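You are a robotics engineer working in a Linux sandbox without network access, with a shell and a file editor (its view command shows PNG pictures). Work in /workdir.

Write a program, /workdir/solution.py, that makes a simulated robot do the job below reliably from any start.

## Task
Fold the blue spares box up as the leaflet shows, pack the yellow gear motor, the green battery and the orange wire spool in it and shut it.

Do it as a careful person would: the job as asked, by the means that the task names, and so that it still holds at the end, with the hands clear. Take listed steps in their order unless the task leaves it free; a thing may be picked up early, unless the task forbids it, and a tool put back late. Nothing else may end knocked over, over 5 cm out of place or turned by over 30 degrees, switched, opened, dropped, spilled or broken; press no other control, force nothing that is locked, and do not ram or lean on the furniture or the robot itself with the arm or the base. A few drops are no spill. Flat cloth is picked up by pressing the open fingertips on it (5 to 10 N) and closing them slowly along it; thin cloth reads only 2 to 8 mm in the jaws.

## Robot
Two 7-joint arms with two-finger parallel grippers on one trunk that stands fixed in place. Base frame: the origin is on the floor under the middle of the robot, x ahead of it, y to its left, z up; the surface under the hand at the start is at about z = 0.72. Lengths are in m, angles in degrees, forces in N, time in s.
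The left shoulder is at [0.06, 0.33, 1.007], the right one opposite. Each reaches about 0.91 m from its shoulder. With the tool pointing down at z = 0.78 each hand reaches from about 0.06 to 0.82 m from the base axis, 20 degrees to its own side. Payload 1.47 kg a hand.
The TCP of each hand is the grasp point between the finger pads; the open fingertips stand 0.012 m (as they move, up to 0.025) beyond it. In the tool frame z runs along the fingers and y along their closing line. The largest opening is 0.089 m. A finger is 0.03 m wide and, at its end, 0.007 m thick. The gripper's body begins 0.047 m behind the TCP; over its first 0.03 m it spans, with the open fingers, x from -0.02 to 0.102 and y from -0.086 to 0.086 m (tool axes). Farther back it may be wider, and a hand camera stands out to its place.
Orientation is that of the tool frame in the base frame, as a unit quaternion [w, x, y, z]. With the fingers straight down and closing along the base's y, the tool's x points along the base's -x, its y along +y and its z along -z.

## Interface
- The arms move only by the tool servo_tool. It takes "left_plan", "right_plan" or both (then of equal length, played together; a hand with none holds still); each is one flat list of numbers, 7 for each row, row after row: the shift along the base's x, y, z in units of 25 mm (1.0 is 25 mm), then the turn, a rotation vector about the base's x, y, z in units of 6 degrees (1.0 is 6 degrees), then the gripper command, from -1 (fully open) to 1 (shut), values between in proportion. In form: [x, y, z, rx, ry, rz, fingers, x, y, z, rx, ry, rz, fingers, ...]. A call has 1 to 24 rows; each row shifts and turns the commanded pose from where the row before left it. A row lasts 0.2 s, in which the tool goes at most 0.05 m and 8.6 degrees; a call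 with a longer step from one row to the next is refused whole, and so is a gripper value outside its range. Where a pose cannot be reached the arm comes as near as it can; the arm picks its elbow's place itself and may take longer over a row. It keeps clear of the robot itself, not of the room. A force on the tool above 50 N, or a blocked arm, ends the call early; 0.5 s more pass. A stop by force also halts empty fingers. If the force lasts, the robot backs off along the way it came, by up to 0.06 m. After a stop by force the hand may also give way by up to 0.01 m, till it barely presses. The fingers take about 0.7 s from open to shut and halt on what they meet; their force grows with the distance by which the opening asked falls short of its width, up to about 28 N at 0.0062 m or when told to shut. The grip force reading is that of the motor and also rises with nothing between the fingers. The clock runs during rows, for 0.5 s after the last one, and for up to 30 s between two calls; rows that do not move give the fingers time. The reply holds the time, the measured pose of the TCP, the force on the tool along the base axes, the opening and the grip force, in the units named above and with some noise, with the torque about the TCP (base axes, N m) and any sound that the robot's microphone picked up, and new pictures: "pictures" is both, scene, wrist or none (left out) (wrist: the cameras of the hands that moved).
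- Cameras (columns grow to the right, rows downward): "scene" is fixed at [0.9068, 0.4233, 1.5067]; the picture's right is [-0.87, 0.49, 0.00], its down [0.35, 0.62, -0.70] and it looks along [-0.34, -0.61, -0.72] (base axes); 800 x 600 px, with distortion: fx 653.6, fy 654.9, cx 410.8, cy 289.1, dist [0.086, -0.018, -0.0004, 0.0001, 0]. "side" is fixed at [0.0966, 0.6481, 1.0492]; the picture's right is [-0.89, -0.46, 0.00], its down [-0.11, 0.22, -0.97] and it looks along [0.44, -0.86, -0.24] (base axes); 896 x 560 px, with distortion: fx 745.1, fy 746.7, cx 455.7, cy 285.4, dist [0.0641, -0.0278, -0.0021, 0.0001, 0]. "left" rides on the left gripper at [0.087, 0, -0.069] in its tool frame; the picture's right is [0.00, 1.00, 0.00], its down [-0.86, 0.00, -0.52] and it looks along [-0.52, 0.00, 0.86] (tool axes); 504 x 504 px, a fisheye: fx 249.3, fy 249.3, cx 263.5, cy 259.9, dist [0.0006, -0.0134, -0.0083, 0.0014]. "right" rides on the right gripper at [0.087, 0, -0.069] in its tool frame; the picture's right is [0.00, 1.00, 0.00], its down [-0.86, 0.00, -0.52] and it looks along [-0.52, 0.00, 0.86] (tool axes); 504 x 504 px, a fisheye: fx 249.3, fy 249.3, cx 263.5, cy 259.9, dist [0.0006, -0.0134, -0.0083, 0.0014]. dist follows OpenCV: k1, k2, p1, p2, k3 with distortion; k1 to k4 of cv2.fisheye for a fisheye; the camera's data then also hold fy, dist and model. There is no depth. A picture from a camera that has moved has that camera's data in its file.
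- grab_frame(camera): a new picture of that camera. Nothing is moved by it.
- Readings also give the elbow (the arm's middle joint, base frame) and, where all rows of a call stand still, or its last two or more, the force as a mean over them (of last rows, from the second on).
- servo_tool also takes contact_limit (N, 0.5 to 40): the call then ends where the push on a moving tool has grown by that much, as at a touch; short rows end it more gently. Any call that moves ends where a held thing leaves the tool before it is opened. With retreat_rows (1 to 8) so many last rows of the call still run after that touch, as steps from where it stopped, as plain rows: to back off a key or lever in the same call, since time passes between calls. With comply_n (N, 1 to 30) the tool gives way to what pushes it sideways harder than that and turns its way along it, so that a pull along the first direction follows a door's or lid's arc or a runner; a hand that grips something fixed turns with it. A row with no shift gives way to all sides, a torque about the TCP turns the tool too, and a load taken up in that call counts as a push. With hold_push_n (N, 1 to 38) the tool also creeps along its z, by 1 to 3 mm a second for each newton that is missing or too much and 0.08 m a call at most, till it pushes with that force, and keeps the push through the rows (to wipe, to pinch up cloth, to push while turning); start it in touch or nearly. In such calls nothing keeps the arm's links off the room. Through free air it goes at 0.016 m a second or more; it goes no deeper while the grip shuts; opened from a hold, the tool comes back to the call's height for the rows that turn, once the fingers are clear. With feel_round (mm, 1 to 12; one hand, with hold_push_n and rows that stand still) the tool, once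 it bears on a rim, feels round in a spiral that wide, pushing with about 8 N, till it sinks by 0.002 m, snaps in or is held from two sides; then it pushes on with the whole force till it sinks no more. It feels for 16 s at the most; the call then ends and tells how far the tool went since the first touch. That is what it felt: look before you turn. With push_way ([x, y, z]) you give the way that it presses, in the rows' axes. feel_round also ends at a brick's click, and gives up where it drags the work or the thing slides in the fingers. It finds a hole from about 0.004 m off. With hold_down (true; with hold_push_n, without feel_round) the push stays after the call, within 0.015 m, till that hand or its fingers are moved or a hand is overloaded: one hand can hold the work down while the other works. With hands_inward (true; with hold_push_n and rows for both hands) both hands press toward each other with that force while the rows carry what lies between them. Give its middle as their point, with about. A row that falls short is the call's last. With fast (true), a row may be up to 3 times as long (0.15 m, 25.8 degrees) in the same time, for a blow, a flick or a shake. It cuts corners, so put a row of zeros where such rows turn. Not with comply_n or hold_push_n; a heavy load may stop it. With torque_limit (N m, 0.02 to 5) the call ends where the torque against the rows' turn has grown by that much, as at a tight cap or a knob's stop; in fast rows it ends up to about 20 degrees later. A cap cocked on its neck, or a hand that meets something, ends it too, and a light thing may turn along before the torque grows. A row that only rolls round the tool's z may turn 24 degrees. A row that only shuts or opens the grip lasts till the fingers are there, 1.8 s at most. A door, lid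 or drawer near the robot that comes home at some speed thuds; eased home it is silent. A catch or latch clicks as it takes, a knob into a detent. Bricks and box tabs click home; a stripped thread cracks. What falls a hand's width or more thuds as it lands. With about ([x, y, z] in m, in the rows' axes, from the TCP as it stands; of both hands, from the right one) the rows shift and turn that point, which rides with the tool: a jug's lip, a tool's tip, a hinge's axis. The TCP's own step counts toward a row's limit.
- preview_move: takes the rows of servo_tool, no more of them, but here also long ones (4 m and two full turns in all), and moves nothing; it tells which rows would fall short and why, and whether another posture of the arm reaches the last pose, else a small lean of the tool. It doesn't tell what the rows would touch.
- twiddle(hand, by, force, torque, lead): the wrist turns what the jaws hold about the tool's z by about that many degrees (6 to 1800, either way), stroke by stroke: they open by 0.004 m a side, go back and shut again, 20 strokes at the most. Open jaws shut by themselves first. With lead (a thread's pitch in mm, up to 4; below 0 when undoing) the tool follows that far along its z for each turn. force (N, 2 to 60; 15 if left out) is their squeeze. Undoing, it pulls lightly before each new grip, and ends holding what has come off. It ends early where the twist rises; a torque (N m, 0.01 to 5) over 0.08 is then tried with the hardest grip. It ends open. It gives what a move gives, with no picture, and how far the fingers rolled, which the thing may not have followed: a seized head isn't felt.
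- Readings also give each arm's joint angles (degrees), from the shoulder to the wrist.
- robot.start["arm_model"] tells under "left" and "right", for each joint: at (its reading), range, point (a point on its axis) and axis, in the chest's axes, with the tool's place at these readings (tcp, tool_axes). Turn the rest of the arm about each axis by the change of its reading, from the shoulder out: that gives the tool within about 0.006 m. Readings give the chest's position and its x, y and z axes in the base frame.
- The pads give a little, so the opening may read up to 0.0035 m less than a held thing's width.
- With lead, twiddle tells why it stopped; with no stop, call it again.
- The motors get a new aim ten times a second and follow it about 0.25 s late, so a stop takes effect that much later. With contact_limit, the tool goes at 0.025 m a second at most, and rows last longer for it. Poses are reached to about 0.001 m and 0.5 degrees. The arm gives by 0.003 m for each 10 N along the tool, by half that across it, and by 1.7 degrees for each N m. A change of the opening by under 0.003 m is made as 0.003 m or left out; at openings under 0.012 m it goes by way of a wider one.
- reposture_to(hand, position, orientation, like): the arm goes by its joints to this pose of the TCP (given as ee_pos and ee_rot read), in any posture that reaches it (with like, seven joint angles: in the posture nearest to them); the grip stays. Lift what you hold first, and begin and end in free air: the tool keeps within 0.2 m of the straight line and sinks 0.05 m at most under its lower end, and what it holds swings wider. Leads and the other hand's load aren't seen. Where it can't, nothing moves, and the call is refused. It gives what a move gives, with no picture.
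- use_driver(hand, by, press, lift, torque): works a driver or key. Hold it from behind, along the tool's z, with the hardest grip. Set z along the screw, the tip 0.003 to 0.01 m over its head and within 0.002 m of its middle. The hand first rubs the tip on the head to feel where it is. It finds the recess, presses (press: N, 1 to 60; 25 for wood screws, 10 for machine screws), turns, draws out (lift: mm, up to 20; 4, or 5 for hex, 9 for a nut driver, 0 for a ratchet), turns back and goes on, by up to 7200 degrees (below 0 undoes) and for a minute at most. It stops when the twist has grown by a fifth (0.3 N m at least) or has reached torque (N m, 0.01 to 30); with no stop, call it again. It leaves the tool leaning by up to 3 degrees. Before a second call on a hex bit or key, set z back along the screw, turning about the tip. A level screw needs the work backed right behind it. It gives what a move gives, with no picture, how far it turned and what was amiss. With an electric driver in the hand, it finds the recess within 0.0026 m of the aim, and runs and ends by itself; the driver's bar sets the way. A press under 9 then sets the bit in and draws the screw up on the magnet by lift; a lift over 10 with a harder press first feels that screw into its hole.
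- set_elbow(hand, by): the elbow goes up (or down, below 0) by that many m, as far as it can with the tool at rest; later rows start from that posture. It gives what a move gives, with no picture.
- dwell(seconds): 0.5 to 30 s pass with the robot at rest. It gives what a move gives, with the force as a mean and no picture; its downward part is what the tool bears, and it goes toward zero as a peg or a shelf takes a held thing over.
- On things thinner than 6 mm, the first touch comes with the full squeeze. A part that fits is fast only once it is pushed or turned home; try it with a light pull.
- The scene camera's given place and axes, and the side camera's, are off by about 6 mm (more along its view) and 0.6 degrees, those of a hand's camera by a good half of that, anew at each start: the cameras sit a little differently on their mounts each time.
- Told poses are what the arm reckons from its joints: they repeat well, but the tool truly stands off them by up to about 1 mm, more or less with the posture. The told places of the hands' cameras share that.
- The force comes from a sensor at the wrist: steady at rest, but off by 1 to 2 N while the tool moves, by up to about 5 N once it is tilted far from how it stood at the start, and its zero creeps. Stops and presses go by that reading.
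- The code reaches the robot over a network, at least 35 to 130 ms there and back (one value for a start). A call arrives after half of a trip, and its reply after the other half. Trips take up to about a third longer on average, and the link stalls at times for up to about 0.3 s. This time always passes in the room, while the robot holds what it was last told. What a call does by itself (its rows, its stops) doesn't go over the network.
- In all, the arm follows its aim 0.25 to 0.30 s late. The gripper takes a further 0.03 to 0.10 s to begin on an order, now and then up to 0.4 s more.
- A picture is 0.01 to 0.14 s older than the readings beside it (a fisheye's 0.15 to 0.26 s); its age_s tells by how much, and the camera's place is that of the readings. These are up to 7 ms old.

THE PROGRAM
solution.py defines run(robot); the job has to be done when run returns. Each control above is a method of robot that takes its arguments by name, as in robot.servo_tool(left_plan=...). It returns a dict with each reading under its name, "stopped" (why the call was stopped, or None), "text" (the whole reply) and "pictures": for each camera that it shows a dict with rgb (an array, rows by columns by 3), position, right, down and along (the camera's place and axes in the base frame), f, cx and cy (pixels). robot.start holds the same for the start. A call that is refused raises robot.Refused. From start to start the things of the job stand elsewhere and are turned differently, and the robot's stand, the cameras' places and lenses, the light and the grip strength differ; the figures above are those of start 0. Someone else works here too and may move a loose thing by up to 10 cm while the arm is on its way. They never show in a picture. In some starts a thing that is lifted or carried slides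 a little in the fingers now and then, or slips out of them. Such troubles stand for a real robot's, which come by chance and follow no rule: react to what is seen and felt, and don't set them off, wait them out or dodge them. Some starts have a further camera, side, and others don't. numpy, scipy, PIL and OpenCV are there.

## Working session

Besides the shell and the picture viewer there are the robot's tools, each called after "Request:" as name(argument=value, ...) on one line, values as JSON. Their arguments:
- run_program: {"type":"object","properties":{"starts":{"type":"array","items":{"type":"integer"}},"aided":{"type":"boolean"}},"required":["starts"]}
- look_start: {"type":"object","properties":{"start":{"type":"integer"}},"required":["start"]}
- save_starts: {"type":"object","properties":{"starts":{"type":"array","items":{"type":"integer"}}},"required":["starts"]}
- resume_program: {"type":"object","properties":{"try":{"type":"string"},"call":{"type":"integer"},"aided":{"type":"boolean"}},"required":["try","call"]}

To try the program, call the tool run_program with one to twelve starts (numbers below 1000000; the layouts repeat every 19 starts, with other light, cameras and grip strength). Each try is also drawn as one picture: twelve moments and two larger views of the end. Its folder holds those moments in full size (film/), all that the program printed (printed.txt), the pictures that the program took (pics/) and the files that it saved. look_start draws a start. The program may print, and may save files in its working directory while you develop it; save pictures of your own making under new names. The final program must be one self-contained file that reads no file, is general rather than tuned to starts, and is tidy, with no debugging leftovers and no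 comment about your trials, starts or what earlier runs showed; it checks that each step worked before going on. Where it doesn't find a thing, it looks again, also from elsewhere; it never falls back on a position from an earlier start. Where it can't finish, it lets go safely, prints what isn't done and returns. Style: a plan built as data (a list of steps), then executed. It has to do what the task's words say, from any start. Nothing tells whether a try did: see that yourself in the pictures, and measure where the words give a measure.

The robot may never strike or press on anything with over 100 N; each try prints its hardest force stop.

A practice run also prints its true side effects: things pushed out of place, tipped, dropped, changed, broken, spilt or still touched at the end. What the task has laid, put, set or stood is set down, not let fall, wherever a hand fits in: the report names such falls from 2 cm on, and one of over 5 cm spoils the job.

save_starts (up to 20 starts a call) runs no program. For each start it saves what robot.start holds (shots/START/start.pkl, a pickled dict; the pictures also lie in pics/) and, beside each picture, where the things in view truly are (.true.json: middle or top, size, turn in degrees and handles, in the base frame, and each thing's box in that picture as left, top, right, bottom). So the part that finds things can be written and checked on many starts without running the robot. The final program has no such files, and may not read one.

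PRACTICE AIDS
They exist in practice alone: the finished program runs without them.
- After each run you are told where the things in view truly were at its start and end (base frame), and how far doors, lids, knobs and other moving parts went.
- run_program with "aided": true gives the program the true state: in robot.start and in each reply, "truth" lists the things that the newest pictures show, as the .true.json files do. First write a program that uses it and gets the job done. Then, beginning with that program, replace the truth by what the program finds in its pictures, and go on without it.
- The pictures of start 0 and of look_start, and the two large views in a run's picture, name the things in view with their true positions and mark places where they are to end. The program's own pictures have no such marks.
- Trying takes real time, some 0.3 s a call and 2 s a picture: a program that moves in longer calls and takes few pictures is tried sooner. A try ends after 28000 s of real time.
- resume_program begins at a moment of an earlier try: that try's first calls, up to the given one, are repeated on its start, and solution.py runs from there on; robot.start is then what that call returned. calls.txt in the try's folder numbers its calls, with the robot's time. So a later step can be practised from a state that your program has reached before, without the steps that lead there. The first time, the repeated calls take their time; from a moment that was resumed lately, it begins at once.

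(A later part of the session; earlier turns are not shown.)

Request:
run_program(starts=[131,132,133,134,135,136,137,138,139,140,141,142], aided=false)

```text
start 131: the program ran to its end; ended at 1395 s after 793 calls; force stops 0; side effects: none; picture: runs/070_start131/film.png
truly, at the start (base frame, m): blue spares box middle [0.452, 0.123, 0.721], turned 111.0 degrees; yellow gear motor middle [0.353, -0.284, 0.735], turned 70.0 degrees; blue spares box inside top [0.45, 0.122, 0.723], turned 111.0 degrees; green battery middle [0.385, -0.204, 0.733], turned -20.0 degrees; orange wire spool middle [0.415, -0.123, 0.738], turned -20.0 degrees; picking tray middle [0.385, -0.202, 0.724], turned -20.0 degrees; blue spares box back wall middle [0.375, 0.094, 0.721], turned to -0.0 degrees (shut 90.0, open 0.0); blue spares box lid middle [0.303, 0.066, 0.721], turned to -0.0 degrees (shut 90.0, open 0.0); blue spares box left back ear middle [0.412, -0.001, 0.721], turned to 0.0 degrees (shut 90.0, open 0.0); blue spares box left lid wing middle [0.334, -0.021, 0.721], turned to 0.0 degrees (shut 90.0, open 0.0); blue spares box left side middle [0.488, 0.027, 0.721], turned to 0.0 degrees (shut 90.0, open 0.0); blue spares box right back ear middle [0.34, 0.189, 0.721], turned to 0.0 degrees (shut 90.0, open 0.0); blue spares box right lid wing middle [0.268, 0.151, 0.721], turned to 0.0 degrees (shut 90.0, open 0.0); blue spares box right side middle [0.416, 0.218, 0.721], turned to 0.0 degrees (shut 90.0, open 0.0); blue spares box lid flap middle [0.235, 0.04, 0.721], turned to 0.0 degrees (shut 90.0, open 0.0); blue spares box front wall middle [0.529, 0.152, 0.721], turned to -0.0 degrees (shut 90.0, open 0.0)
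truly, at the end (base frame, m): blue spares box middle [0.544, 0.053, 0.721], turned -6.0 degrees; yellow gear motor middle [0.496, 0.063, 0.734], turned -6.0 degrees; blue spares box inside top [0.544, 0.054, 0.723], turned -6.0 degrees; green battery middle [0.593, 0.053, 0.732], turned 84.0 degrees; orange wire spool middle [0.545, 0.057, 0.737], turned -26.0 degrees; picking tray middle [0.385, -0.202, 0.724], turned -20.0 degrees; blue spares box wall top middle [0.538, -0.006, 0.763], turned to 82.4 degrees (shut 90.0, open 0.0); blue spares box left front ear middle [0.482, 0.0, 0.742], turned to 89.5 degrees (shut 90.0, open 0.0); blue spares box front wall middle [0.537, -0.009, 0.742], turned to 89.3 degrees (shut 90.0, open 0.0); blue spares box inner wall middle [0.538, -0.002, 0.743], turned to 96.6 degrees (shut 90.0, open 0.0); blue spares box lid flap middle [0.539, 0.003, 0.74], turned to 83.7 degrees (shut 90.0, open 0.0); blue spares box right front ear middle [0.593, -0.011, 0.742], turned to 89.5 degrees (shut 90.0, open 0.0); blue spares box left side middle [0.463, 0.061, 0.742], turned to 90.4 degrees (shut 90.0, open 0.0); blue spares box left lid wing middle [0.468, 0.066, 0.744], turned to 92.1 degrees (shut 90.0, open 0.0); blue spares box lid middle [0.544, 0.06, 0.759], turned to 95.9 degrees (shut 90.0, open 0.0); box leaflet middle [0.725, -0.018, 0.853], turned -102.0 degrees
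truly, parts that move: blue spares box back wall turns from 90 (shut) to 0 (open) degrees: -0 at the start, -0.2 to 90.9 on the way, 87.5 at the end; blue spares box lid turns from 90 (shut) to 0 (open) degrees: -0 at the start, -3.4 to 95.9 on the way, 95.9 at the end; blue spares box left back ear turns from 90 (shut) to 0 (open) degrees: 0 at the start, -58.2 to 162.7 on the way, 91.9 at the end; blue spares box left lid wing turns from 90 (shut) to 0 (open) degrees: 0 at the start, 0 to 155.8 on the way, 92.1 at the end; blue spares box left side turns from 90 (shut) to 0 (open) degrees: 0 at the start, 0 to 154.3 on the way, 90.4 at the end; blue spares box right back ear turns from 90 (shut) to 0 (open) degrees: 0 at the start, -58.3 to 162.9 on the way, 89.2 at the end; blue spares box right lid wing turns from 90 (shut) to 0 (open) degrees: 0 at the start, 0 to 159.4 on the way, 94.4 at the end; blue spares box right side turns from 90 (shut) to 0 (open) degrees: 0 at the start, 0 to 154.3 on the way, 90.3 at the end

start 132: the program ran to its end; ended at 1491 s after 848 calls; force stops 0; side effects: none; picture: runs/070_start132/film.png
truly, at the start (base frame, m): blue spares box middle [0.395, 0.276, 0.721], turned -44.0 degrees; yellow gear motor middle [0.267, 0.053, 0.735], turned -22.0 degrees; blue spares box inside top [0.396, 0.277, 0.723], turned -44.0 degrees; green battery middle [0.346, 0.019, 0.733], turned -112.0 degrees; orange wire spool middle [0.427, -0.014, 0.738], turned -112.0 degrees; box leaflet middle [0.676, 0.105, 0.853], turned -96.0 degrees; picking tray middle [0.348, 0.018, 0.724], turned -112.0 degrees; blue spares box right front ear middle [0.409, 0.144, 0.721], turned to -0.0 degrees (shut 90.0, open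 0.0); blue spares box left lid wing middle [0.442, 0.456, 0.721], turned to 0.0 degrees (shut 90.0, open 0.0); blue spares box left back ear middle [0.379, 0.405, 0.721], turned to 0.0 degrees (shut 90.0, open 0.0); blue spares box right side middle [0.468, 0.204, 0.721], turned to 0.0 degrees (shut 90.0, open 0.0); blue spares box lid middle [0.506, 0.389, 0.721], turned to -0.0 degrees (shut 90.0, open 0.0); blue spares box lid flap middle [0.557, 0.441, 0.721], turned to 0.0 degrees (shut 90.0, open 0.0); blue spares box back wall middle [0.452, 0.334, 0.721], turned to -0.0 degrees (shut 90.0, open 0.0); blue spares box left side middle [0.322, 0.347, 0.721], turned to 0.0 degrees (shut 90.0, open 0.0); blue spares box inner wall middle [0.304, 0.183, 0.721], turned to 0.0 degrees (shut 90.0, open 0.0)
truly, at the end (base frame, m): blue spares box middle [0.489, 0.287, 0.721], turned 14.0 degrees; yellow gear motor middle [0.441, 0.277, 0.734], turned 14.0 degrees; blue spares box inside top [0.489, 0.288, 0.723], turned 14.0 degrees; green battery middle [0.537, 0.3, 0.732], turned -75.0 degrees; orange wire spool middle [0.489, 0.29, 0.737], turned -66.0 degrees; picking tray middle [0.348, 0.018, 0.724], turned -112.0 degrees; box leaflet middle [0.676, 0.105, 0.853], turned -96.0 degrees; blue spares box left front ear middle [0.449, 0.216, 0.742], turned to 89.5 degrees (shut 90.0, open 0.0); blue spares box wall top middle [0.503, 0.23, 0.763], turned to 81.9 degrees (shut 90.0, open 0.0); blue spares box front wall middle [0.504, 0.227, 0.742], turned to 89.3 degrees (shut 90.0, open 0.0); blue spares box back wall middle [0.474, 0.347, 0.742], turned to 87.2 degrees (shut 90.0, open 0.0); blue spares box inner wall middle [0.502, 0.234, 0.743], turned to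 97.0 degrees (shut 90.0, open 0.0); blue spares box right back ear middle [0.531, 0.357, 0.742], turned to 90.3 degrees (shut 90.0, open 0.0); blue spares box lid flap middle [0.501, 0.238, 0.74], turned to 83.4 degrees (shut 90.0, open 0.0); blue spares box left back ear middle [0.418, 0.329, 0.742], turned to 90.3 degrees (shut 90.0, open 0.0); blue spares box left side middle [0.41, 0.267, 0.742], turned to 90.2 degrees (shut 90.0, open 0.0)
truly, parts that move: blue spares box right front ear turns from 90 (shut) to 0 (open) degrees: -0 at the start, -50.6 to 153 on the way, 89.5 at the end; blue spares box left lid wing turns from 90 (shut) to 0 (open) degrees: 0 at the start, 0 to 155.1 on the way, 91.7 at the end; blue spares box left back ear turns from 90 (shut) to 0 (open) degrees: 0 at the start, -65.7 to 161.4 on the way, 90.3 at the end; blue spares box right side turns from 90 (shut) to 0 (open) degrees: 0 at the start, 0 to 152.2 on the way, 90.1 at the end; blue spares box lid turns from 90 (shut) to 0 (open) degrees: -0 at the start, -3.3 to 96.1 on the way, 96.1 at the end; blue spares box lid flap turns from 90 (shut) to 0 (open) degrees: 0 at the start, 0 to 98 on the way, 83.4 at the end; blue spares box back wall turns from 90 (shut) to 0 (open) degrees: -0 at the start, -0.2 to 90.9 on the way, 87.2 at the end; blue spares box left side turns from 90 (shut) to 0 (open) degrees: 0 at the start, 0 to 156.7 on the way, 90.2 at the end

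start 133: the program ran to its end; ended at 1325 s after 765 calls; force stops 0; side effects: none; picture: runs/070_start133/film.png
truly, at the start (base frame, m): blue spares box middle [0.554, 0.058, 0.721], turned 180.0 degrees; yellow gear motor middle [0.482, -0.351, 0.735], turned 15.0 degrees; blue spares box inside top [0.554, 0.056, 0.723], turned 180.0 degrees; green battery middle [0.566, -0.33, 0.733], turned -75.0 degrees; orange wire spool middle [0.65, -0.308, 0.738], turned -75.0 degrees; blue spares box front wall middle [0.554, 0.14, 0.721], turned to -0.0 degrees (shut 90.0, open 0.0); blue spares box wall top middle [0.555, 0.164, 0.721], turned to -0.0 degrees (shut 90.0, open 0.0); blue spares box inner wall middle [0.555, 0.188, 0.721], turned to 0.0 degrees (shut 90.0, open 0.0); blue spares box right front ear middle [0.452, 0.142, 0.721], turned to -0.0 degrees (shut 90.0, open 0.0); blue spares box right side middle [0.452, 0.058, 0.721], turned to 0.0 degrees (shut 90.0, open 0.0); blue spares box left front ear middle [0.656, 0.141, 0.721], turned to -0.0 degrees (shut 90.0, open 0.0); blue spares box left side middle [0.656, 0.058, 0.721], turned to 0.0 degrees (shut 90.0, open 0.0); blue spares box back wall middle [0.554, -0.024, 0.721], turned to -0.0 degrees (shut 90.0, open 0.0); blue spares box right back ear middle [0.452, -0.023, 0.721], turned to 0.0 degrees (shut 90.0, open 0.0); blue spares box left back ear middle [0.656, -0.024, 0.721], turned to 0.0 degrees (shut 90.0, open 0.0); blue spares box lid middle [0.554, -0.101, 0.721], turned to -0.0 degrees (shut 90.0, open 0.0)
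truly, at the end (base frame, m): blue spares box middle [0.567, -0.143, 0.721], turned 1.0 degrees; yellow gear motor middle [0.518, -0.141, 0.734], turned 1.0 degrees; blue spares box inside top [0.567, -0.141, 0.723], turned 1.0 degrees; green battery middle [0.616, -0.141, 0.732], turned -90.0 degrees; orange wire spool middle [0.568, -0.141, 0.737], turned -71.0 degrees; blue spares box left front ear middle [0.512, -0.202, 0.742], turned to 89.5 degrees (shut 90.0, open 0.0); blue spares box wall top middle [0.568, -0.201, 0.763], turned to 81.6 degrees (shut 90.0, open 0.0); picking tray middle [0.568, -0.33, 0.724], turned -75.0 degrees; blue spares box left side middle [0.486, -0.144, 0.742], turned to 90.1 degrees (shut 90.0, open 0.0); blue spares box front wall middle [0.568, -0.205, 0.742], turned to 89.3 degrees (shut 90.0, open 0.0); blue spares box inner wall middle [0.568, -0.198, 0.743], turned to 97.3 degrees (shut 90.0, open 0.0); blue spares box left lid wing middle [0.491, -0.139, 0.744], turned to 92.4 degrees (shut 90.0, open 0.0); blue spares box lid flap middle [0.568, -0.193, 0.74], turned to 83.7 degrees (shut 90.0, open 0.0); blue spares box lid middle [0.567, -0.136, 0.759], turned to 95.8 degrees (shut 90.0, open 0.0); blue spares box right front ear middle [0.624, -0.2, 0.742], turned to 89.5 degrees (shut 90.0, open 0.0); blue spares box left back ear middle [0.508, -0.087, 0.742], turned to 92.4 degrees (shut 90.0, open 0.0)
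truly, parts that move: blue spares box front wall turns from 90 (shut) to 0 (open) degrees: -0 at the start, -0 to 90.9 on the way, 89.3 at the end; blue spares box wall top turns from 90 (shut) to 0 (open) degrees: -0 at the start, -0.7 to 98.5 on the way, 81.6 at the end; blue spares box inner wall turns from 90 (shut) to 0 (open) degrees: 0 at the start, -0.4 to 107.6 on the way, 97.3 at the end; blue spares box right front ear turns from 90 (shut) to 0 (open) degrees: -0 at the start, -50.8 to 151.5 on the way, 89.5 at the end; blue spares box right side turns from 90 (shut) to 0 (open) degrees: 0 at the start, 0 to 152.2 on the way, 89.9 at the end; blue spares box left front ear turns from 90 (shut) to 0 (open) degrees: -0 at the start, -70.1 to 152.5 on the way, 89.5 at the end; blue spares box left side turns from 90 (shut) to 0 (open) degrees: 0 at the start, 0 to 158 on the way, 90.1 at the end; blue spares box back wall turns from 90 (shut) to 0 (open) degrees: -0 at the start, -0 to 91 on the way, 87.5 at the end

start 134: the program ran to its end; ended at 1360 s after 785 calls; force stops 0; side effects: none; picture: runs/070_start134/film.png
truly, at the start (base frame, m): blue spares box middle [0.404, 0.122, 0.721], turned 5.0 degrees; yellow gear motor middle [0.504, -0.145, 0.735], turned -154.0 degrees; blue spares box inside top [0.404, 0.123, 0.723], turned 5.0 degrees; green battery middle [0.426, -0.182, 0.733], turned 116.0 degrees; orange wire spool middle [0.348, -0.22, 0.738], turned 116.0 degrees; blue spares box right side middle [0.506, 0.131, 0.721], turned to 0.0 degrees (shut 90.0, open 0.0); blue spares box front wall middle [0.411, 0.04, 0.721], turned to -0.0 degrees (shut 90.0, open 0.0); blue spares box right front ear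 middle [0.513, 0.047, 0.721], turned to -0.0 degrees (shut 90.0, open 0.0); blue spares box wall top middle [0.413, 0.016, 0.721], turned to -0.0 degrees (shut 90.0, open 0.0); blue spares box back wall middle [0.397, 0.204, 0.721], turned to -0.0 degrees (shut 90.0, open 0.0); blue spares box right back ear middle [0.499, 0.212, 0.721], turned to 0.0 degrees (shut 90.0, open 0.0); blue spares box inner wall middle [0.415, -0.007, 0.721], turned to 0.0 degrees (shut 90.0, open 0.0); blue spares box left side middle [0.302, 0.113, 0.721], turned to 0.0 degrees (shut 90.0, open 0.0); blue spares box left front ear middle [0.31, 0.029, 0.721], turned to -0.0 degrees (shut 90.0, open 0.0); blue spares box left back ear middle [0.296, 0.194, 0.721], turned to 0.0 degrees (shut 90.0, open 0.0); blue spares box lid middle [0.39, 0.28, 0.721], turned to -0.0 degrees (shut 90.0, open 0.0)
truly, at the end (base frame, m): blue spares box middle [0.5, 0.039, 0.721], turned 21.0 degrees; yellow gear motor middle [0.454, 0.025, 0.734], turned -158.0 degrees; blue spares box inside top [0.499, 0.041, 0.723], turned 21.0 degrees; green battery middle [0.547, 0.06, 0.732], turned 111.0 degrees; picking tray middle [0.424, -0.183, 0.724], turned 116.0 degrees; blue spares box left front ear middle [0.469, -0.035, 0.742], turned to 89.5 degrees (shut 90.0, open 0.0); blue spares box wall top middle [0.521, -0.015, 0.763], turned to 83.5 degrees (shut 90.0, open 0.0); blue spares box front wall middle [0.522, -0.018, 0.742], turned to 89.3 degrees (shut 90.0, open 0.0); blue spares box inner wall middle [0.52, -0.012, 0.743], turned to 95.5 degrees (shut 90.0, open 0.0); blue spares box left side middle [0.424, 0.01, 0.742], turned to 89.8 degrees (shut 90.0, open 0.0); blue spares box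 lid flap middle [0.518, -0.008, 0.74], turned to 84.3 degrees (shut 90.0, open 0.0); blue spares box left lid wing middle [0.427, 0.016, 0.744], turned to 92.6 degrees (shut 90.0, open 0.0); blue spares box lid middle [0.498, 0.045, 0.759], turned to 95.4 degrees (shut 90.0, open 0.0); blue spares box right front ear middle [0.573, 0.005, 0.742], turned to 89.5 degrees (shut 90.0, open 0.0); blue spares box left back ear middle [0.425, 0.072, 0.742], turned to 92.2 degrees (shut 90.0, open 0.0); blue spares box back wall middle [0.477, 0.097, 0.742], turned to 88.0 degrees (shut 90.0, open 0.0)
truly, parts that move: blue spares box right side turns from 90 (shut) to 0 (open) degrees: 0 at the start, 0 to 157.7 on the way, 90 at the end; blue spares box front wall turns from 90 (shut) to 0 (open) degrees: -0 at the start, -0 to 90.8 on the way, 89.3 at the end; blue spares box right front ear turns from 90 (shut) to 0 (open) degrees: -0 at the start, -69.3 to 147.2 on the way, 89.5 at the end; blue spares box wall top turns from 90 (shut) to 0 (open) degrees: -0 at the start, -0.9 to 98.3 on the way, 83.5 at the end; blue spares box back wall turns from 90 (shut) to 0 (open) degrees: -0 at the start, -0 to 90.9 on the way, 88 at the end; blue spares box right back ear turns from 90 (shut) to 0 (open) degrees: 0 at the start, -69.2 to 163.7 on the way, 91.6 at the end; blue spares box inner wall turns from 90 (shut) to 0 (open) degrees: 0 at the start, -0.5 to 107.6 on the way, 95.5 at the end; blue spares box left side turns from 90 (shut) to 0 (open) degrees: 0 at the start, 0 to 153.2 on the way, 89.8 at the end
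pack the orange wire spool: the fingers did not shut on the orange wire spool

start 135: the program ran to its end; ended at 1269 s after 737 calls; force stops 0; side effects: none; picture: runs/070_start135/film.png
truly, at the start (base frame, m): blue spares box middle [0.482, 0.108, 0.721], turned 54.0 degrees; yellow gear motor middle [0.619, -0.111, 0.735], turned -169.0 degrees; blue spares box inside top [0.481, 0.109, 0.723], turned 54.0 degrees; green battery middle [0.534, -0.125, 0.733], turned 101.0 degrees; orange wire spool middle [0.448, -0.142, 0.738], turned 101.0 degrees; picking tray middle [0.532, -0.126, 0.724], turned 101.0 degrees; blue spares box left front ear middle [0.49, -0.024, 0.721], turned to -0.0 degrees (shut 90.0, open 0.0); blue spares box back wall middle [0.416, 0.156, 0.721], turned to -0.0 degrees (shut 90.0, open 0.0); blue spares box lid middle [0.353, 0.202, 0.721], turned to -0.0 degrees (shut 90.0, open 0.0); blue spares box right lid wing middle [0.406, 0.278, 0.721], turned to 0.0 degrees (shut 90.0, open 0.0); blue spares box right back ear middle [0.476, 0.238, 0.721], turned to 0.0 degrees (shut 90.0, open 0.0); blue spares box lid flap middle [0.295, 0.245, 0.721], turned to 0.0 degrees (shut 90.0, open 0.0); blue spares box right side middle [0.542, 0.19, 0.721], turned to 0.0 degrees (shut 90.0, open 0.0); blue spares box left lid wing middle [0.297, 0.129, 0.721], turned to 0.0 degrees (shut 90.0, open 0.0); blue spares box left back ear middle [0.356, 0.074, 0.721], turned to 0.0 degrees (shut 90.0, open 0.0); blue spares box left side middle [0.422, 0.025, 0.721], turned to 0.0 degrees (shut 90.0, open 0.0)
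truly, at the end (base frame, m): blue spares box middle [0.572, 0.074, 0.721], turned 28.0 degrees; yellow gear motor middle [0.528, 0.054, 0.734], turned -153.0 degrees; blue spares box inside top [0.571, 0.076, 0.723], turned 28.0 degrees; green battery middle [0.615, 0.099, 0.732], turned 117.0 degrees; orange wire spool middle [0.572, 0.077, 0.737], turned 98.0 degrees; picking tray middle [0.532, -0.126, 0.724], turned 101.0 degrees; blue spares box left front ear middle [0.549, -0.003, 0.742], turned to 89.5 degrees (shut 90.0, open 0.0); blue spares box left side middle [0.499, 0.037, 0.742], turned to 90.3 degrees (shut 90.0, open 0.0); blue spares box left lid wing middle [0.501, 0.044, 0.744], turned to 92.0 degrees (shut 90.0, open 0.0); blue spares box wall top middle [0.599, 0.023, 0.763], turned to 81.4 degrees (shut 90.0, open 0.0); blue spares box front wall middle [0.6, 0.02, 0.742], turned to 89.3 degrees (shut 90.0, open 0.0); blue spares box inner wall middle [0.597, 0.026, 0.743], turned to 97.5 degrees (shut 90.0, open 0.0); blue spares box lid flap middle [0.595, 0.03, 0.74], turned to 83.7 degrees (shut 90.0, open 0.0); blue spares box lid middle [0.569, 0.08, 0.759], turned to 95.8 degrees (shut 90.0, open 0.0); blue spares box left back ear middle [0.494, 0.098, 0.742], turned to 92.1 degrees (shut 90.0, open 0.0); blue spares box right front ear middle [0.648, 0.048, 0.742], turned to 89.5 degrees (shut 90.0, open 0.0)
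truly, parts that move: blue spares box left front ear turns from 90 (shut) to 0 (open) degrees: -0 at the start, -54.1 to 156.4 on the way, 89.5 at the end; blue spares box back wall turns from 90 (shut) to 0 (open) degrees: -0 at the start, -0.2 to 91 on the way, 87.5 at the end; blue spares box lid turns from 90 (shut) to 0 (open) degrees: -0 at the start, -3.4 to 95.8 on the way, 95.8 at the end; blue spares box right lid wing turns from 90 (shut) to 0 (open) degrees: 0 at the start, 0 to 155.2 on the way, 92.1 at the end; blue spares box right back ear turns from 90 (shut) to 0 (open) degrees: 0 at the start, -53.9 to 161.6 on the way, 92.1 at the end; blue spares box lid flap turns from 90 (shut) to 0 (open) degrees: 0 at the start, 0 to 108.4 on the way, 83.7 at the end; blue spares box right side turns from 90 (shut) to 0 (open) degrees: 0 at the start, 0 to 153.2 on the way, 90.2 at the end; blue spares box left lid wing turns from 90 (shut) to 0 (open) degrees: 0 at the start, 0 to 155.5 on the way, 92 at the end

start 136: the program ran to its end; ended at 1321 s after 743 calls; force stops 0; side effects: none; picture: runs/070_start136/film.png
truly, at the start (base frame, m): blue spares box middle [0.444, 0.013, 0.721], turned -54.0 degrees; yellow gear motor middle [0.548, -0.174, 0.735], turned -103.0 degrees; blue spares box inside top [0.445, 0.014, 0.723], turned -54.0 degrees; green battery middle [0.526, -0.257, 0.733], turned 167.0 degrees; orange wire spool middle [0.506, -0.341, 0.738], turned 167.0 degrees; blue spares box back wall middle [0.51, 0.062, 0.721], turned to -0.0 degrees (shut 90.0, open 0.0); blue spares box left back ear middle [0.449, 0.143, 0.721], turned to 0.0 degrees (shut 90.0, open 0.0); blue spares box left side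 middle [0.383, 0.096, 0.721], turned to 0.0 degrees (shut 90.0, open 0.0); blue spares box lid middle [0.572, 0.107, 0.721], turned to -0.0 degrees (shut 90.0, open 0.0); blue spares box left lid wing middle [0.52, 0.183, 0.721], turned to 0.0 degrees (shut 90.0, open 0.0); blue spares box front wall middle [0.377, -0.035, 0.721], turned to -0.0 degrees (shut 90.0, open 0.0); blue spares box left front ear middle [0.316, 0.046, 0.721], turned to -0.0 degrees (shut 90.0, open 0.0); blue spares box right back ear middle [0.57, -0.021, 0.721], turned to 0.0 degrees (shut 90.0, open 0.0); blue spares box right side middle [0.504, -0.069, 0.721], turned to 0.0 degrees (shut 90.0, open 0.0); picking tray middle [0.526, -0.259, 0.724], turned 167.0 degrees; blue spares box wall top middle [0.358, -0.05, 0.721], turned to -0.0 degrees (shut 90.0, open 0.0)
truly, at the end (base frame, m): blue spares box middle [0.532, 0.013, 0.721], turned 21.0 degrees; yellow gear motor middle [0.485, -0.002, 0.734], turned -159.0 degrees; blue spares box inside top [0.531, 0.014, 0.723], turned 21.0 degrees; green battery middle [0.577, 0.034, 0.732], turned 111.0 degrees; orange wire spool middle [0.532, 0.015, 0.737], turned 158.0 degrees; picking tray middle [0.526, -0.259, 0.724], turned 167.0 degrees; blue spares box left front ear middle [0.501, -0.062, 0.742], turned to 89.5 degrees (shut 90.0, open 0.0); blue spares box wall top middle [0.553, -0.042, 0.763], turned to 82.3 degrees (shut 90.0, open 0.0); blue spares box left side middle [0.456, -0.017, 0.742], turned to 89.9 degrees (shut 90.0, open 0.0); blue spares box left lid wing middle [0.459, -0.011, 0.744], turned to 91.6 degrees (shut 90.0, open 0.0); blue spares box front wall middle [0.554, -0.045, 0.742], turned to 89.3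 degrees (shut 90.0, open 0.0); blue spares box inner wall middle [0.552, -0.038, 0.743], turned to 96.6 degrees (shut 90.0, open 0.0); blue spares box lid flap middle [0.55, -0.034, 0.74], turned to 83.9 degrees (shut 90.0, open 0.0); blue spares box lid middle [0.529, 0.019, 0.759], turned to 95.6 degrees (shut 90.0, open 0.0); blue spares box right front ear middle [0.605, -0.021, 0.742], turned to 89.5 degrees (shut 90.0, open 0.0); blue spares box left back ear middle [0.457, 0.044, 0.742], turned to 93.2 degrees (shut 90.0, open 0.0)
truly, parts that move: blue spares box back wall turns from 90 (shut) to 0 (open) degrees: -0 at the start, -0 to 91 on the way, 87.7 at the end; blue spares box left back ear turns from 90 (shut) to 0 (open) degrees: 0 at the start, -48.7 to 164.6 on the way, 93.2 at the end; blue spares box left side turns from 90 (shut) to 0 (open) degrees: 0 at the start, 0 to 151.6 on the way, 89.9 at the end; blue spares box lid turns from 90 (shut) to 0 (open) degrees: -0 at the start, -3.5 to 95.6 on the way, 95.6 at the end; blue spares box left lid wing turns from 90 (shut) to 0 (open) degrees: 0 at the start, 0 to 154.9 on the way, 91.6 at the end; blue spares box front wall turns from 90 (shut) to 0 (open) degrees: -0 at the start, -0 to 90.8 on the way, 89.3 at the end; blue spares box left front ear turns from 90 (shut) to 0 (open) degrees: -0 at the start, -48.7 to 148.8 on the way, 89.5 at the end; blue spares box right back ear turns from 90 (shut) to 0 (open) degrees: 0 at the start, -64.1 to 164.2 on the way, 91.1 at the end

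start 137: the program ran to its end; ended at 1333 s after 747 calls; force stops 0; side effects: none; picture: runs/070_start137/film.png
truly, at the start (base frame, m): blue spares box middle [0.489, 0.028, 0.721], turned 43.0 degrees; yellow gear motor middle [0.61, -0.225, 0.735], turned -180.0 degrees; blue spares box inside top [0.488, 0.03, 0.723], turned 43.0 degrees; green battery middle [0.524, -0.223, 0.733], turned 90.0 degrees; orange wire spool middle [0.437, -0.224, 0.738], turned 90.0 degrees; picking tray middle [0.522, -0.223, 0.724], turned 90.0 degrees; blue spares box left front ear middle [0.473, -0.103, 0.721], turned to -0.0 degrees (shut 90.0, open 0.0); blue spares box back wall middle [0.433, 0.088, 0.721], turned to -0.0 degrees (shut 90.0, open 0.0); blue spares box right back ear middle [0.507, 0.158, 0.721], turned to 0.0 degrees (shut 90.0, open 0.0); blue spares box lid middle [0.38, 0.144, 0.721], turned to -0.0 degrees (shut 90.0, open 0.0); blue spares box left side middle [0.415, -0.042, 0.721], turned to 0.0 degrees (shut 90.0, open 0.0); blue spares box inner wall middle [0.579, -0.066, 0.721], turned to 0.0 degrees (shut 90.0, open 0.0); blue spares box right lid wing middle [0.445, 0.209, 0.721], turned to 0.0 degrees (shut 90.0, open 0.0); blue spares box right side middle [0.564, 0.099, 0.721], turned to 0.0 degrees (shut 90.0, open 0.0); blue spares box wall top middle [0.562, -0.049, 0.721], turned to -0.0 degrees (shut 90.0, open 0.0); blue spares box left back ear middle [0.359, 0.017, 0.721], turned to 0.0 degrees (shut 90.0, open 0.0)
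truly, at the end (base frame, m): blue spares box middle [0.542, -0.012, 0.721], turned 15.0 degrees; yellow gear motor middle [0.494, -0.023, 0.734], turned -164.0 degrees; blue spares box inside top [0.542, -0.011, 0.723], turned 15.0 degrees; green battery middle [0.589, 0.002, 0.732], turned 105.0 degrees; orange wire spool middle [0.542, -0.011, 0.737], turned 104.0 degrees; picking tray middle [0.522, -0.223, 0.724], turned 90.0 degrees; blue spares box left front ear middle [0.503, -0.083, 0.742], turned to 89.5 degrees (shut 90.0, open 0.0); blue spares box wall top middle [0.557, -0.069, 0.763], turned to 82.7 degrees (shut 90.0, open 0.0); blue spares box front wall middle [0.558, -0.072, 0.742], turned to 89.3 degrees (shut 90.0, open 0.0); blue spares box left side middle [0.463, -0.034, 0.742], turned to 90.2 degrees (shut 90.0, open 0.0); blue spares box inner wall middle [0.556, -0.065, 0.743], turned to 96.2 degrees (shut 90.0, open 0.0); blue spares box left lid wing middle [0.467, -0.027, 0.744], turned to 92.6 degrees (shut 90.0, open 0.0); blue spares box lid flap middle [0.555, -0.061, 0.74], turned to 83.8 degrees (shut 90.0, open 0.0); blue spares box lid middle [0.54, -0.006, 0.759], turned to 95.7 degrees (shut 90.0, open 0.0); blue spares box right front ear middle [0.611, -0.054, 0.742], turned to 89.5 degrees (shut 90.0, open 0.0); blue spares box left back ear middle [0.471, 0.028, 0.742], turned to 92.8 degrees (shut 90.0, open 0.0)
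truly, parts that move: blue spares box left front ear turns from 90 (shut) to 0 (open) degrees: -0 at the start, -44.6 to 152.2 on the way, 89.5 at the end; blue spares box back wall turns from 90 (shut) to 0 (open) degrees: -0 at the start, -0.3 to 91.1 on the way, 87.6 at the end; blue spares box right back ear turns from 90 (shut) to 0 (open) degrees: 0 at the start, -68.1 to 165.2 on the way, 93 at the end; blue spares box lid turns from 90 (shut) to 0 (open) degrees: -0 at the start, -1.7 to 95.7 on the way, 95.7 at the end; blue spares box left side turns from 90 (shut) to 0 (open) degrees: 0 at the start, 0 to 150.4 on the way, 90.2 at the end; blue spares box inner wall turns from 90 (shut) to 0 (open) degrees: 0 at the start, -0.5 to 106.4 on the way, 96.2 at the end; blue spares box right lid wing turns from 90 (shut) to 0 (open) degrees: 0 at the start, 0 to 158.5 on the way, 94 at the end; blue spares box right side turns from 90 (shut) to 0 (open) degrees: 0 at the start, 0 to 157.4 on the way, 90.5 at the end

start 138: the program ran to its end; ended at 1268 s after 730 calls; force stops 0; side effects: none; picture: runs/070_start138/film.png
truly, at the start (base frame, m): blue spares box middle [0.508, 0.16, 0.721], turned -107.0 degrees; yellow gear motor middle [0.516, -0.082, 0.735], turned -12.0 degrees; blue spares box inside top [0.51, 0.159, 0.723], turned -107.0 degrees; green battery middle [0.6, -0.101, 0.733], turned -102.0 degrees; orange wire spool middle [0.685, -0.118, 0.738], turned -102.0 degrees; blue spares box front wall middle [0.429, 0.184, 0.721], turned to -0.0 degrees (shut 90.0, open 0.0); blue spares box wall top middle [0.406, 0.191, 0.721], turned to -0.0 degrees (shut 90.0, open 0.0); blue spares box left front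 ear middle [0.457, 0.282, 0.721], turned to -0.0 degrees (shut 90.0, open 0.0); blue spares box inner wall middle [0.384, 0.197, 0.721], turned to 0.0 degrees (shut 90.0, open 0.0); blue spares box left side middle [0.538, 0.258, 0.721], turned to 0.0 degrees (shut 90.0, open 0.0); blue spares box right front ear middle [0.398, 0.087, 0.721], turned to -0.0 degrees (shut 90.0, open 0.0); blue spares box back wall middle [0.587, 0.136, 0.721], turned to -0.0 degrees (shut 90.0, open 0.0); blue spares box right side middle [0.479, 0.062, 0.721], turned to 0.0 degrees (shut 90.0, open 0.0); blue spares box left back ear middle [0.616, 0.234, 0.721], turned to 0.0 degrees (shut 90.0, open 0.0); blue spares box right back ear middle [0.557, 0.039, 0.721], turned to 0.0 degrees (shut 90.0, open 0.0); picking tray middle [0.602, -0.101, 0.724], turned -102.0 degrees
truly, at the end (base frame, m): blue spares box middle [0.556, 0.12, 0.721], turned 28.0 degrees; yellow gear motor middle [0.512, 0.1, 0.734], turned 27.0 degrees; blue spares box inside top [0.555, 0.122, 0.723], turned 28.0 degrees; green battery middle [0.6, 0.145, 0.732], turned -62.0 degrees; orange wire spool middle [0.556, 0.122, 0.737], turned -104.0 degrees; picking tray middle [0.602, -0.101, 0.724], turned -102.0 degrees; blue spares box left front ear middle [0.534, 0.043, 0.742], turned to 89.5 degrees (shut 90.0, open 0.0); blue spares box left side middle [0.484, 0.082, 0.742], turned to 89.9 degrees (shut 90.0, open 0.0); blue spares box left lid wing middle [0.486, 0.089, 0.744], turned to 92.1 degrees (shut 90.0, open 0.0); blue spares box wall top middle [0.583, 0.069, 0.763], turned to 82.7 degrees (shut 90.0, open 0.0); blue spares box front wall middle [0.585, 0.066, 0.742], turned to 89.3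 degrees (shut 90.0, open 0.0); blue spares box inner wall middle [0.581, 0.072, 0.743], turned to 96.3 degrees (shut 90.0, open 0.0); blue spares box lid flap middle [0.579, 0.076, 0.74], turned to 84.3 degrees (shut 90.0, open 0.0); blue spares box lid middle [0.553, 0.126, 0.759], turned to 95.4 degrees (shut 90.0, open 0.0); blue spares box left back ear middle [0.477, 0.143, 0.742], turned to 93.0 degrees (shut 90.0, open 0.0); blue spares box right front ear middle [0.632, 0.095, 0.742], turned to 89.5 degrees (shut 90.0, open 0.0)
truly, parts that move: blue spares box front wall turns from 90 (shut) to 0 (open) degrees: -0 at the start, -0.1 to 91 on the way, 89.3 at the end; blue spares box wall top turns from 90 (shut) to 0 (open) degrees: -0 at the start, -0.8 to 98.5 on the way, 82.7 at the end; blue spares box left front ear turns from 90 (shut) to 0 (open) degrees: -0 at the start, -58.1 to 151.8 on the way, 89.5 at the end; blue spares box inner wall turns from 90 (shut) to 0 (open) degrees: 0 at the start, -0.5 to 108.6 on the way, 96.3 at the end; blue spares box left side turns from 90 (shut) to 0 (open) degrees: 0 at the start, 0 to 154.3 on the way, 89.9 at the end; blue spares box right front ear turns from 90 (shut) to 0 (open) degrees: -0 at the start, -70.6 to 150.7 on the way, 89.5 at the end; blue spares box back wall turns from 90 (shut) to 0 (open) degrees: -0 at the start, -0.2 to 91 on the way, 88 at the end; blue spares box right side turns from 90 (shut) to 0 (open) degrees: 0 at the start, 0 to 158.1 on the way, 90 at the end

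start 139: the program ran to its end; ended at 1304 s after 741 calls; force stops 0; side effects: none; picture: runs/070_start139/film.png
truly, at the start (base frame, m): blue spares box middle [0.527, 0.143, 0.721], turned -60.0 degrees; yellow gear motor middle [0.677, -0.087, 0.735], turned -113.0 degrees; blue spares box inside top [0.528, 0.144, 0.723], turned -60.0 degrees; green battery middle [0.642, -0.166, 0.733], turned 157.0 degrees; orange wire spool middle [0.609, -0.246, 0.738], turned 157.0 degrees; blue spares box front wall middle [0.456, 0.101, 0.721], turned to -0.0 degrees (shut 90.0, open 0.0); blue spares box wall top middle [0.435, 0.089, 0.721], turned to -0.0 degrees (shut 90.0, open 0.0); blue spares box inner wall middle [0.415, 0.078, 0.721], turned to 0.0 degrees (shut 90.0, open 0.0); picking tray middle [0.641, -0.168, 0.724], turned 157.0 degrees; blue spares box right front ear middle [0.505, 0.012, 0.721], turned to -0.0 degrees (shut 90.0, open 0.0); blue spares box left front ear middle [0.403, 0.189, 0.721], turned to -0.0 degrees (shut 90.0, open 0.0); blue spares box right side middle [0.578, 0.054, 0.721], turned to 0.0 degrees (shut 90.0, open 0.0); blue spares box left side middle [0.476, 0.231, 0.721], turned to 0.0 degrees (shut 90.0, open 0.0); blue spares box back wall middle [0.598, 0.184, 0.721], turned to -0.0 degrees (shut 90.0, open 0.0); blue spares box right back ear middle [0.649, 0.095, 0.721], turned to 0.0 degrees (shut 90.0, open 0.0); blue spares box left back ear middle [0.546, 0.272, 0.721], turned to 0.0 degrees (shut 90.0, open 0.0)
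truly, at the end (base frame, m): blue spares box middle [0.501, 0.022, 0.721], turned 1.0 degrees; yellow gear motor middle [0.453, 0.022, 0.734], turned -178.0 degrees; blue spares box inside top [0.501, 0.024, 0.723], turned 1.0 degrees; green battery middle [0.549, 0.026, 0.732], turned 92.0 degrees; orange wire spool middle [0.501, 0.024, 0.737], turned 158.0 degrees; blue spares box wall top middle [0.502, -0.036, 0.763], turned to 82.5 degrees (shut 90.0, open 0.0); blue spares box left front ear middle [0.446, -0.038, 0.742], turned to 89.5 degrees (shut 90.0, open 0.0); blue spares box front wall middle [0.502, -0.04, 0.742], turned to 89.3 degrees (shut 90.0, open 0.0); blue spares box inner wall middle [0.502, -0.033, 0.743], turned to 96.4 degrees (shut 90.0, open 0.0); blue spares box lid flap middle [0.502, -0.028, 0.74], turned to 83.8 degrees (shut 90.0, open 0.0); picking tray middle [0.641, -0.168, 0.724], turned 157.0 degrees; blue spares box right front ear middle [0.558, -0.035, 0.742], turned to 89.5 degrees (shut 90.0, open 0.0); blue spares box left side middle [0.419, 0.02, 0.742], turned to 89.7 degrees (shut 90.0, open 0.0); blue spares box left lid wing middle [0.424, 0.025, 0.744], turned to 91.7 degrees (shut 90.0, open 0.0); blue spares box lid middle [0.5, 0.029, 0.759], turned to 95.8 degrees (shut 90.0, open 0.0); blue spares box right side middle [0.582, 0.024, 0.742], turned to 89.9 degrees (shut 90.0, open 0.0)
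truly, parts that move: blue spares box front wall turns from 90 (shut) to 0 (open) degrees: -0 at the start, -0 to 90.8 on the way, 89.3 at the end; blue spares box wall top turns from 90 (shut) to 0 (open) degrees: -0 at the start, -0.8 to 98.5 on the way, 82.5 at the end; blue spares box inner wall turns from 90 (shut) to 0 (open) degrees: 0 at the start, -0.4 to 108.1 on the way, 96.4 at the end; blue spares box right front ear turns from 90 (shut) to 0 (open) degrees: -0 at the start, -59.6 to 152.2 on the way, 89.5 at the end; blue spares box left front ear turns from 90 (shut) to 0 (open) degrees: -0 at the start, -51.4 to 149.5 on the way, 89.5 at the end; blue spares box right side turns from 90 (shut) to 0 (open) degrees: 0 at the start, 0 to 154.8 on the way, 89.9 at the end; blue spares box left side turns from 90 (shut) to 0 (open) degrees: 0 at the start, 0 to 152.3 on the way, 89.7 at the end; blue spares box back wall turns from 90 (shut) to 0 (open) degrees: -0 at the start, -0.1 to 90.9 on the way, 87.6 at the end

start 140: the program ran to its end; ended at 1266 s after 765 calls; force stops 0; side effects: none; picture: runs/070_start140/film.png
truly, at the start (base frame, m): blue spares box middle [0.462, 0.052, 0.721], turned 26.0 degrees; yellow gear motor middle [0.567, -0.241, 0.735], turned 160.0 degrees; blue spares box inside top [0.461, 0.054, 0.723], turned 26.0 degrees; green battery middle [0.487, -0.21, 0.733], turned 70.0 degrees; orange wire spool middle [0.405, -0.18, 0.738], turned 70.0 degrees; picking tray middle [0.485, -0.209, 0.724], turned 70.0 degrees; blue spares box back wall middle [0.426, 0.126, 0.721], turned to -0.0 degrees (shut 90.0, open 0.0); blue spares box lid middle [0.393, 0.196, 0.721], turned to -0.0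 degrees (shut 90.0, open 0.0); blue spares box right back ear middle [0.518, 0.17, 0.721], turned to 0.0 degrees (shut 90.0, open 0.0); blue spares box right lid wing middle [0.475, 0.238, 0.721], turned to 0.0 degrees (shut 90.0, open 0.0); blue spares box right side middle [0.554, 0.097, 0.721], turned to 0.0 degrees (shut 90.0, open 0.0); blue spares box left back ear middle [0.335, 0.082, 0.721], turned to 0.0 degrees (shut 90.0, open 0.0); blue spares box left lid wing middle [0.309, 0.158, 0.721], turned to 0.0 degrees (shut 90.0, open 0.0); blue spares box lid flap middle [0.361, 0.261, 0.721], turned to 0.0 degrees (shut 90.0, open 0.0); blue spares box left side middle [0.37, 0.008, 0.721], turned to 0.0 degrees (shut 90.0, open 0.0); blue spares box front wall middle [0.497, -0.022, 0.721], turned to -0.0 degrees (shut 90.0, open 0.0)
truly, at the end (base frame, m): blue spares box middle [0.591, -0.063, 0.721], turned 12.0 degrees; yellow gear motor middle [0.543, -0.07, 0.734], turned -168.0 degrees; blue spares box inside top [0.59, -0.061, 0.723], turned 12.0 degrees; green battery middle [0.64, -0.049, 0.732], turned 102.0 degrees; orange wire spool middle [0.591, -0.06, 0.737], turned 83.0 degrees; picking tray middle [0.485, -0.209, 0.724], turned 70.0 degrees; blue spares box left front ear middle [0.549, -0.132, 0.742], turned to 89.5 degrees (shut 90.0, open 0.0); blue spares box wall top middle [0.603, -0.12, 0.763], turned to 82.2 degrees (shut 90.0, open 0.0); blue spares box left side middle [0.511, -0.08, 0.742], turned to 90.3 degrees (shut 90.0, open 0.0); blue spares box left lid wing middle [0.515, -0.074, 0.744], turned to 91.8 degrees (shut 90.0, open 0.0); blue spares box front wall middle [0.604, -0.123, 0.742], turned to 89.3 degrees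 (shut 90.0, open 0.0); blue spares box inner wall middle [0.602, -0.116, 0.743], turned to 96.7 degrees (shut 90.0, open 0.0); blue spares box lid flap middle [0.601, -0.112, 0.74], turned to 84.0 degrees (shut 90.0, open 0.0); blue spares box lid middle [0.589, -0.056, 0.759], turned to 95.6 degrees (shut 90.0, open 0.0); blue spares box left back ear middle [0.522, -0.02, 0.742], turned to 93.7 degrees (shut 90.0, open 0.0); blue spares box right front ear middle [0.657, -0.108, 0.742], turned to 89.5 degrees (shut 90.0, open 0.0)
truly, parts that move: blue spares box back wall turns from 90 (shut) to 0 (open) degrees: -0 at the start, -0.2 to 91 on the way, 87.7 at the end; blue spares box lid turns from 90 (shut) to 0 (open) degrees: -0 at the start, -3 to 95.6 on the way, 95.6 at the end; blue spares box right back ear turns from 90 (shut) to 0 (open) degrees: 0 at the start, -68.7 to 164.1 on the way, 92 at the end; blue spares box right lid wing turns from 90 (shut) to 0 (open) degrees: 0 at the start, 0 to 158.6 on the way, 93.9 at the end; blue spares box right side turns from 90 (shut) to 0 (open) degrees: 0 at the start, 0 to 157.5 on the way, 90.3 at the end; blue spares box left back ear turns from 90 (shut) to 0 (open) degrees: 0 at the start, -68.6 to 165.4 on the way, 93.7 at the end; blue spares box left lid wing turns from 90 (shut) to 0 (open) degrees: 0 at the start, 0 to 155.2 on the way, 91.8 at the end; blue spares box lid flap turns from 90 (shut) to 0 (open) degrees: 0 at the start, 0 to 108.3 on the way, 84 at the end

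start 141: the program ran to its end; ended at 1330 s after 760 calls; force stops 0; side effects: none; picture: runs/070_start141/film.png
truly, at the start (base frame, m): blue spares box middle [0.363, 0.038, 0.721], turned -92.0 degrees; yellow gear motor middle [0.533, -0.153, 0.735], turned -176.0 degrees; blue spares box inside top [0.364, 0.038, 0.723], turned -92.0 degrees; green battery middle [0.448, -0.157, 0.733], turned 94.0 degrees; orange wire spool middle [0.361, -0.162, 0.738], turned 94.0 degrees; blue spares box back wall middle [0.445, 0.035, 0.721], turned to -0.0 degrees (shut 90.0, open 0.0); blue spares box left back ear middle [0.448, 0.137, 0.721], turned to 0.0 degrees (shut 90.0, open 0.0); blue spares box lid middle [0.522, 0.032, 0.721], turned to -0.0 degrees (shut 90.0, open 0.0); blue spares box left lid wing middle [0.528, 0.124, 0.721], turned to 0.0 degrees (shut 90.0, open 0.0); blue spares box left side middle [0.367, 0.14, 0.721], turned to 0.0 degrees (shut 90.0, open 0.0); blue spares box right back ear middle [0.441, -0.067, 0.721], turned to 0.0 degrees (shut 90.0, open 0.0); blue spares box lid flap middle [0.594, 0.029, 0.721], turned to 0.0 degrees (shut 90.0, open 0.0); blue spares box right lid wing middle [0.521, -0.06, 0.721], turned to 0.0 degrees (shut 90.0, open 0.0); blue spares box right side middle [0.359, -0.064, 0.721], turned to 0.0 degrees (shut 90.0, open 0.0); blue spares box front wall middle [0.281, 0.041, 0.721], turned to -0.0 degrees (shut 90.0, open 0.0); blue spares box left front ear middle [0.283, 0.143, 0.721], turned to -0.0 degrees (shut 90.0, open 0.0)
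truly, at the end (base frame, m): blue spares box middle [0.53, 0.082, 0.721], turned 27.0 degrees; yellow gear motor middle [0.486, 0.062, 0.734], turned -153.0 degrees; blue spares box inside top [0.529, 0.083, 0.723], turned 27.0 degrees; green battery middle [0.573, 0.105, 0.732], turned 117.0 degrees; orange wire spool middle [0.529, 0.085, 0.737], turned 90.0 degrees; picking tray middle [0.446, -0.157, 0.724], turned 94.0 degrees; blue spares box left front ear middle [0.507, 0.005, 0.742], turned to 89.5 degrees (shut 90.0, open 0.0); blue spares box wall top middle [0.557, 0.03, 0.763], turned to 84.0 degrees (shut 90.0, open 0.0); blue spares box left side middle [0.458, 0.045, 0.742], turned to 90.4 degrees (shut 90.0, open 0.0); blue spares box left lid wing middle [0.46, 0.052, 0.744], turned to 93.6 degrees (shut 90.0, open 0.0); blue spares box front wall middle [0.558, 0.027, 0.742], turned to 89.3 degrees (shut 90.0, open 0.0); blue spares box inner wall middle [0.555, 0.033, 0.743], turned to 95.0 degrees (shut 90.0, open 0.0); blue spares box lid flap middle [0.553, 0.037, 0.74], turned to 83.5 degrees (shut 90.0, open 0.0); blue spares box lid middle [0.527, 0.088, 0.759], turned to 96.0 degrees (shut 90.0, open 0.0); blue spares box left back ear middle [0.452, 0.107, 0.742], turned to 91.2 degrees (shut 90.0, open 0.0); blue spares box right front ear middle [0.606, 0.055, 0.742], turned to 89.5 degrees (shut 90.0, open 0.0)
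truly, parts that move: blue spares box back wall turns from 90 (shut) to 0 (open) degrees: -0 at the start, -0 to 91 on the way, 87.3 at the end; blue spares box left back ear turns from 90 (shut) to 0 (open) degrees: 0 at the start, -58.6 to 162 on the way, 91.2 at the end; blue spares box lid turns from 90 (shut) to 0 (open) degrees: -0 at the start, -3.5 to 96 on the way, 96 at the end; blue spares box left lid wing turns from 90 (shut) to 0 (open) degrees: 0 at the start, 0 to 157.7 on the way, 93.6 at the end; blue spares box left side turns from 90 (shut) to 0 (open) degrees: 0 at the start, 0 to 154.4 on the way, 90.4 at the end; blue spares box right back ear turns from 90 (shut) to 0 (open) degrees: 0 at the start, -69 to 165 on the way, 91.2 at the end; blue spares box lid flap turns from 90 (shut) to 0 (open) degrees: 0 at the start, 0 to 103.2 on the way, 83.5 at the end; blue spares box right lid wing turns from 90 (shut) to 0 (open) degrees: 0 at the start, 0 to 155.4 on the way, 92.1 at the end

start 142: the program ran to its end; ended at 1295 s after 747 calls; force stops 0; side effects: none; picture: runs/070_start142/film.png
truly, at the start (base frame, m): blue spares box middle [0.434, 0.119, 0.721], turned 155.0 degrees; yellow gear motor middle [0.473, -0.215, 0.735], turned -52.0 degrees; blue spares box inside top [0.433, 0.118, 0.723], turned 155.0 degrees; green battery middle [0.525, -0.284, 0.733], turned -142.0 degrees; orange wire spool middle [0.578, -0.352, 0.738], turned -142.0 degrees; blue spares box back wall middle [0.4, 0.044, 0.721], turned to -0.0 degrees (shut 90.0, open 0.0); blue spares box lid middle [0.368, -0.026, 0.721], turned to -0.0 degrees (shut 90.0, open 0.0); blue spares box right back ear middle [0.307,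 0.087, 0.721], turned to 0.0 degrees (shut 90.0, open 0.0); picking tray middle [0.526, -0.285, 0.724], turned -142.0 degrees; blue spares box right lid wing middle [0.283, 0.01, 0.721], turned to 0.0 degrees (shut 90.0, open 0.0); blue spares box right side middle [0.341, 0.161, 0.721], turned to 0.0 degrees (shut 90.0, open 0.0); blue spares box left back ear middle [0.493, 0.003, 0.721], turned to 0.0 degrees (shut 90.0, open 0.0); blue spares box left lid wing middle [0.45, -0.066, 0.721], turned to 0.0 degrees (shut 90.0, open 0.0); blue spares box left side middle [0.527, 0.077, 0.721], turned to 0.0 degrees (shut 90.0, open 0.0); blue spares box lid flap middle [0.338, -0.092, 0.721], turned to 0.0 degrees (shut 90.0, open 0.0); blue spares box front wall middle [0.468, 0.194, 0.721], turned to -0.0 degrees (shut 90.0, open 0.0)
truly, at the end (base frame, m): blue spares box middle [0.562, 0.008, 0.721], turned 18.0 degrees; yellow gear motor middle [0.513, -0.005, 0.734], turned 18.0 degrees; blue spares box inside top [0.561, 0.01, 0.723], turned 18.0 degrees; green battery middle [0.608, 0.026, 0.732], turned -72.0 degrees; orange wire spool middle [0.558, 0.011, 0.737], turned -149.0 degrees; picking tray middle [0.526, -0.285, 0.724], turned -142.0 degrees; blue spares box left front ear middle [0.526, -0.065, 0.742], turned to 89.5 degrees (shut 90.0, open 0.0); blue spares box wall top middle [0.58, -0.048, 0.763], turned to 83.4 degrees (shut 90.0, open 0.0); blue spares box left side middle [0.484, -0.017, 0.742], turned to 90.4 degrees (shut 90.0, open 0.0); blue spares box left lid wing middle [0.487, -0.01, 0.744], turned to 92.8 degrees (shut 90.0, open 0.0); blue spares box front wall middle [0.581, -0.051, 0.742], turned to 89.3 degrees (shut 90.0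, open 0.0); blue spares box inner wall middle [0.578, -0.044, 0.743], turned to 95.6 degrees (shut 90.0, open 0.0); blue spares box lid flap middle [0.577, -0.04, 0.74], turned to 83.5 degrees (shut 90.0, open 0.0); blue spares box lid middle [0.559, 0.014, 0.759], turned to 96.0 degrees (shut 90.0, open 0.0); blue spares box right front ear middle [0.632, -0.031, 0.742], turned to 89.5 degrees (shut 90.0, open 0.0); blue spares box left back ear middle [0.489, 0.045, 0.742], turned to 91.4 degrees (shut 90.0, open 0.0)
truly, parts that move: blue spares box back wall turns from 90 (shut) to 0 (open) degrees: -0 at the start, -0 to 91 on the way, 87.4 at the end; blue spares box lid turns from 90 (shut) to 0 (open) degrees: -0 at the start, -3.3 to 96 on the way, 96 at the end; blue spares box right back ear turns from 90 (shut) to 0 (open) degrees: 0 at the start, -68.3 to 163.9 on the way, 91.3 at the end; blue spares box right lid wing turns from 90 (shut) to 0 (open) degrees: 0 at the start, 0 to 157.4 on the way, 93.3 at the end; blue spares box right side turns from 90 (shut) to 0 (open) degrees: 0 at the start, 0 to 157.5 on the way, 90.3 at the end; blue spares box left back ear turns from 90 (shut) to 0 (open) degrees: 0 at the start, -68.3 to 168.4 on the way, 91.4 at the end; blue spares box left lid wing turns from 90 (shut) to 0 (open) degrees: 0 at the start, 0 to 156.8 on the way, 92.8 at the end; blue spares box left side turns from 90 (shut) to 0 (open) degrees: 0 at the start, 0 to 157.5 on the way, 90.4 at the end
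```

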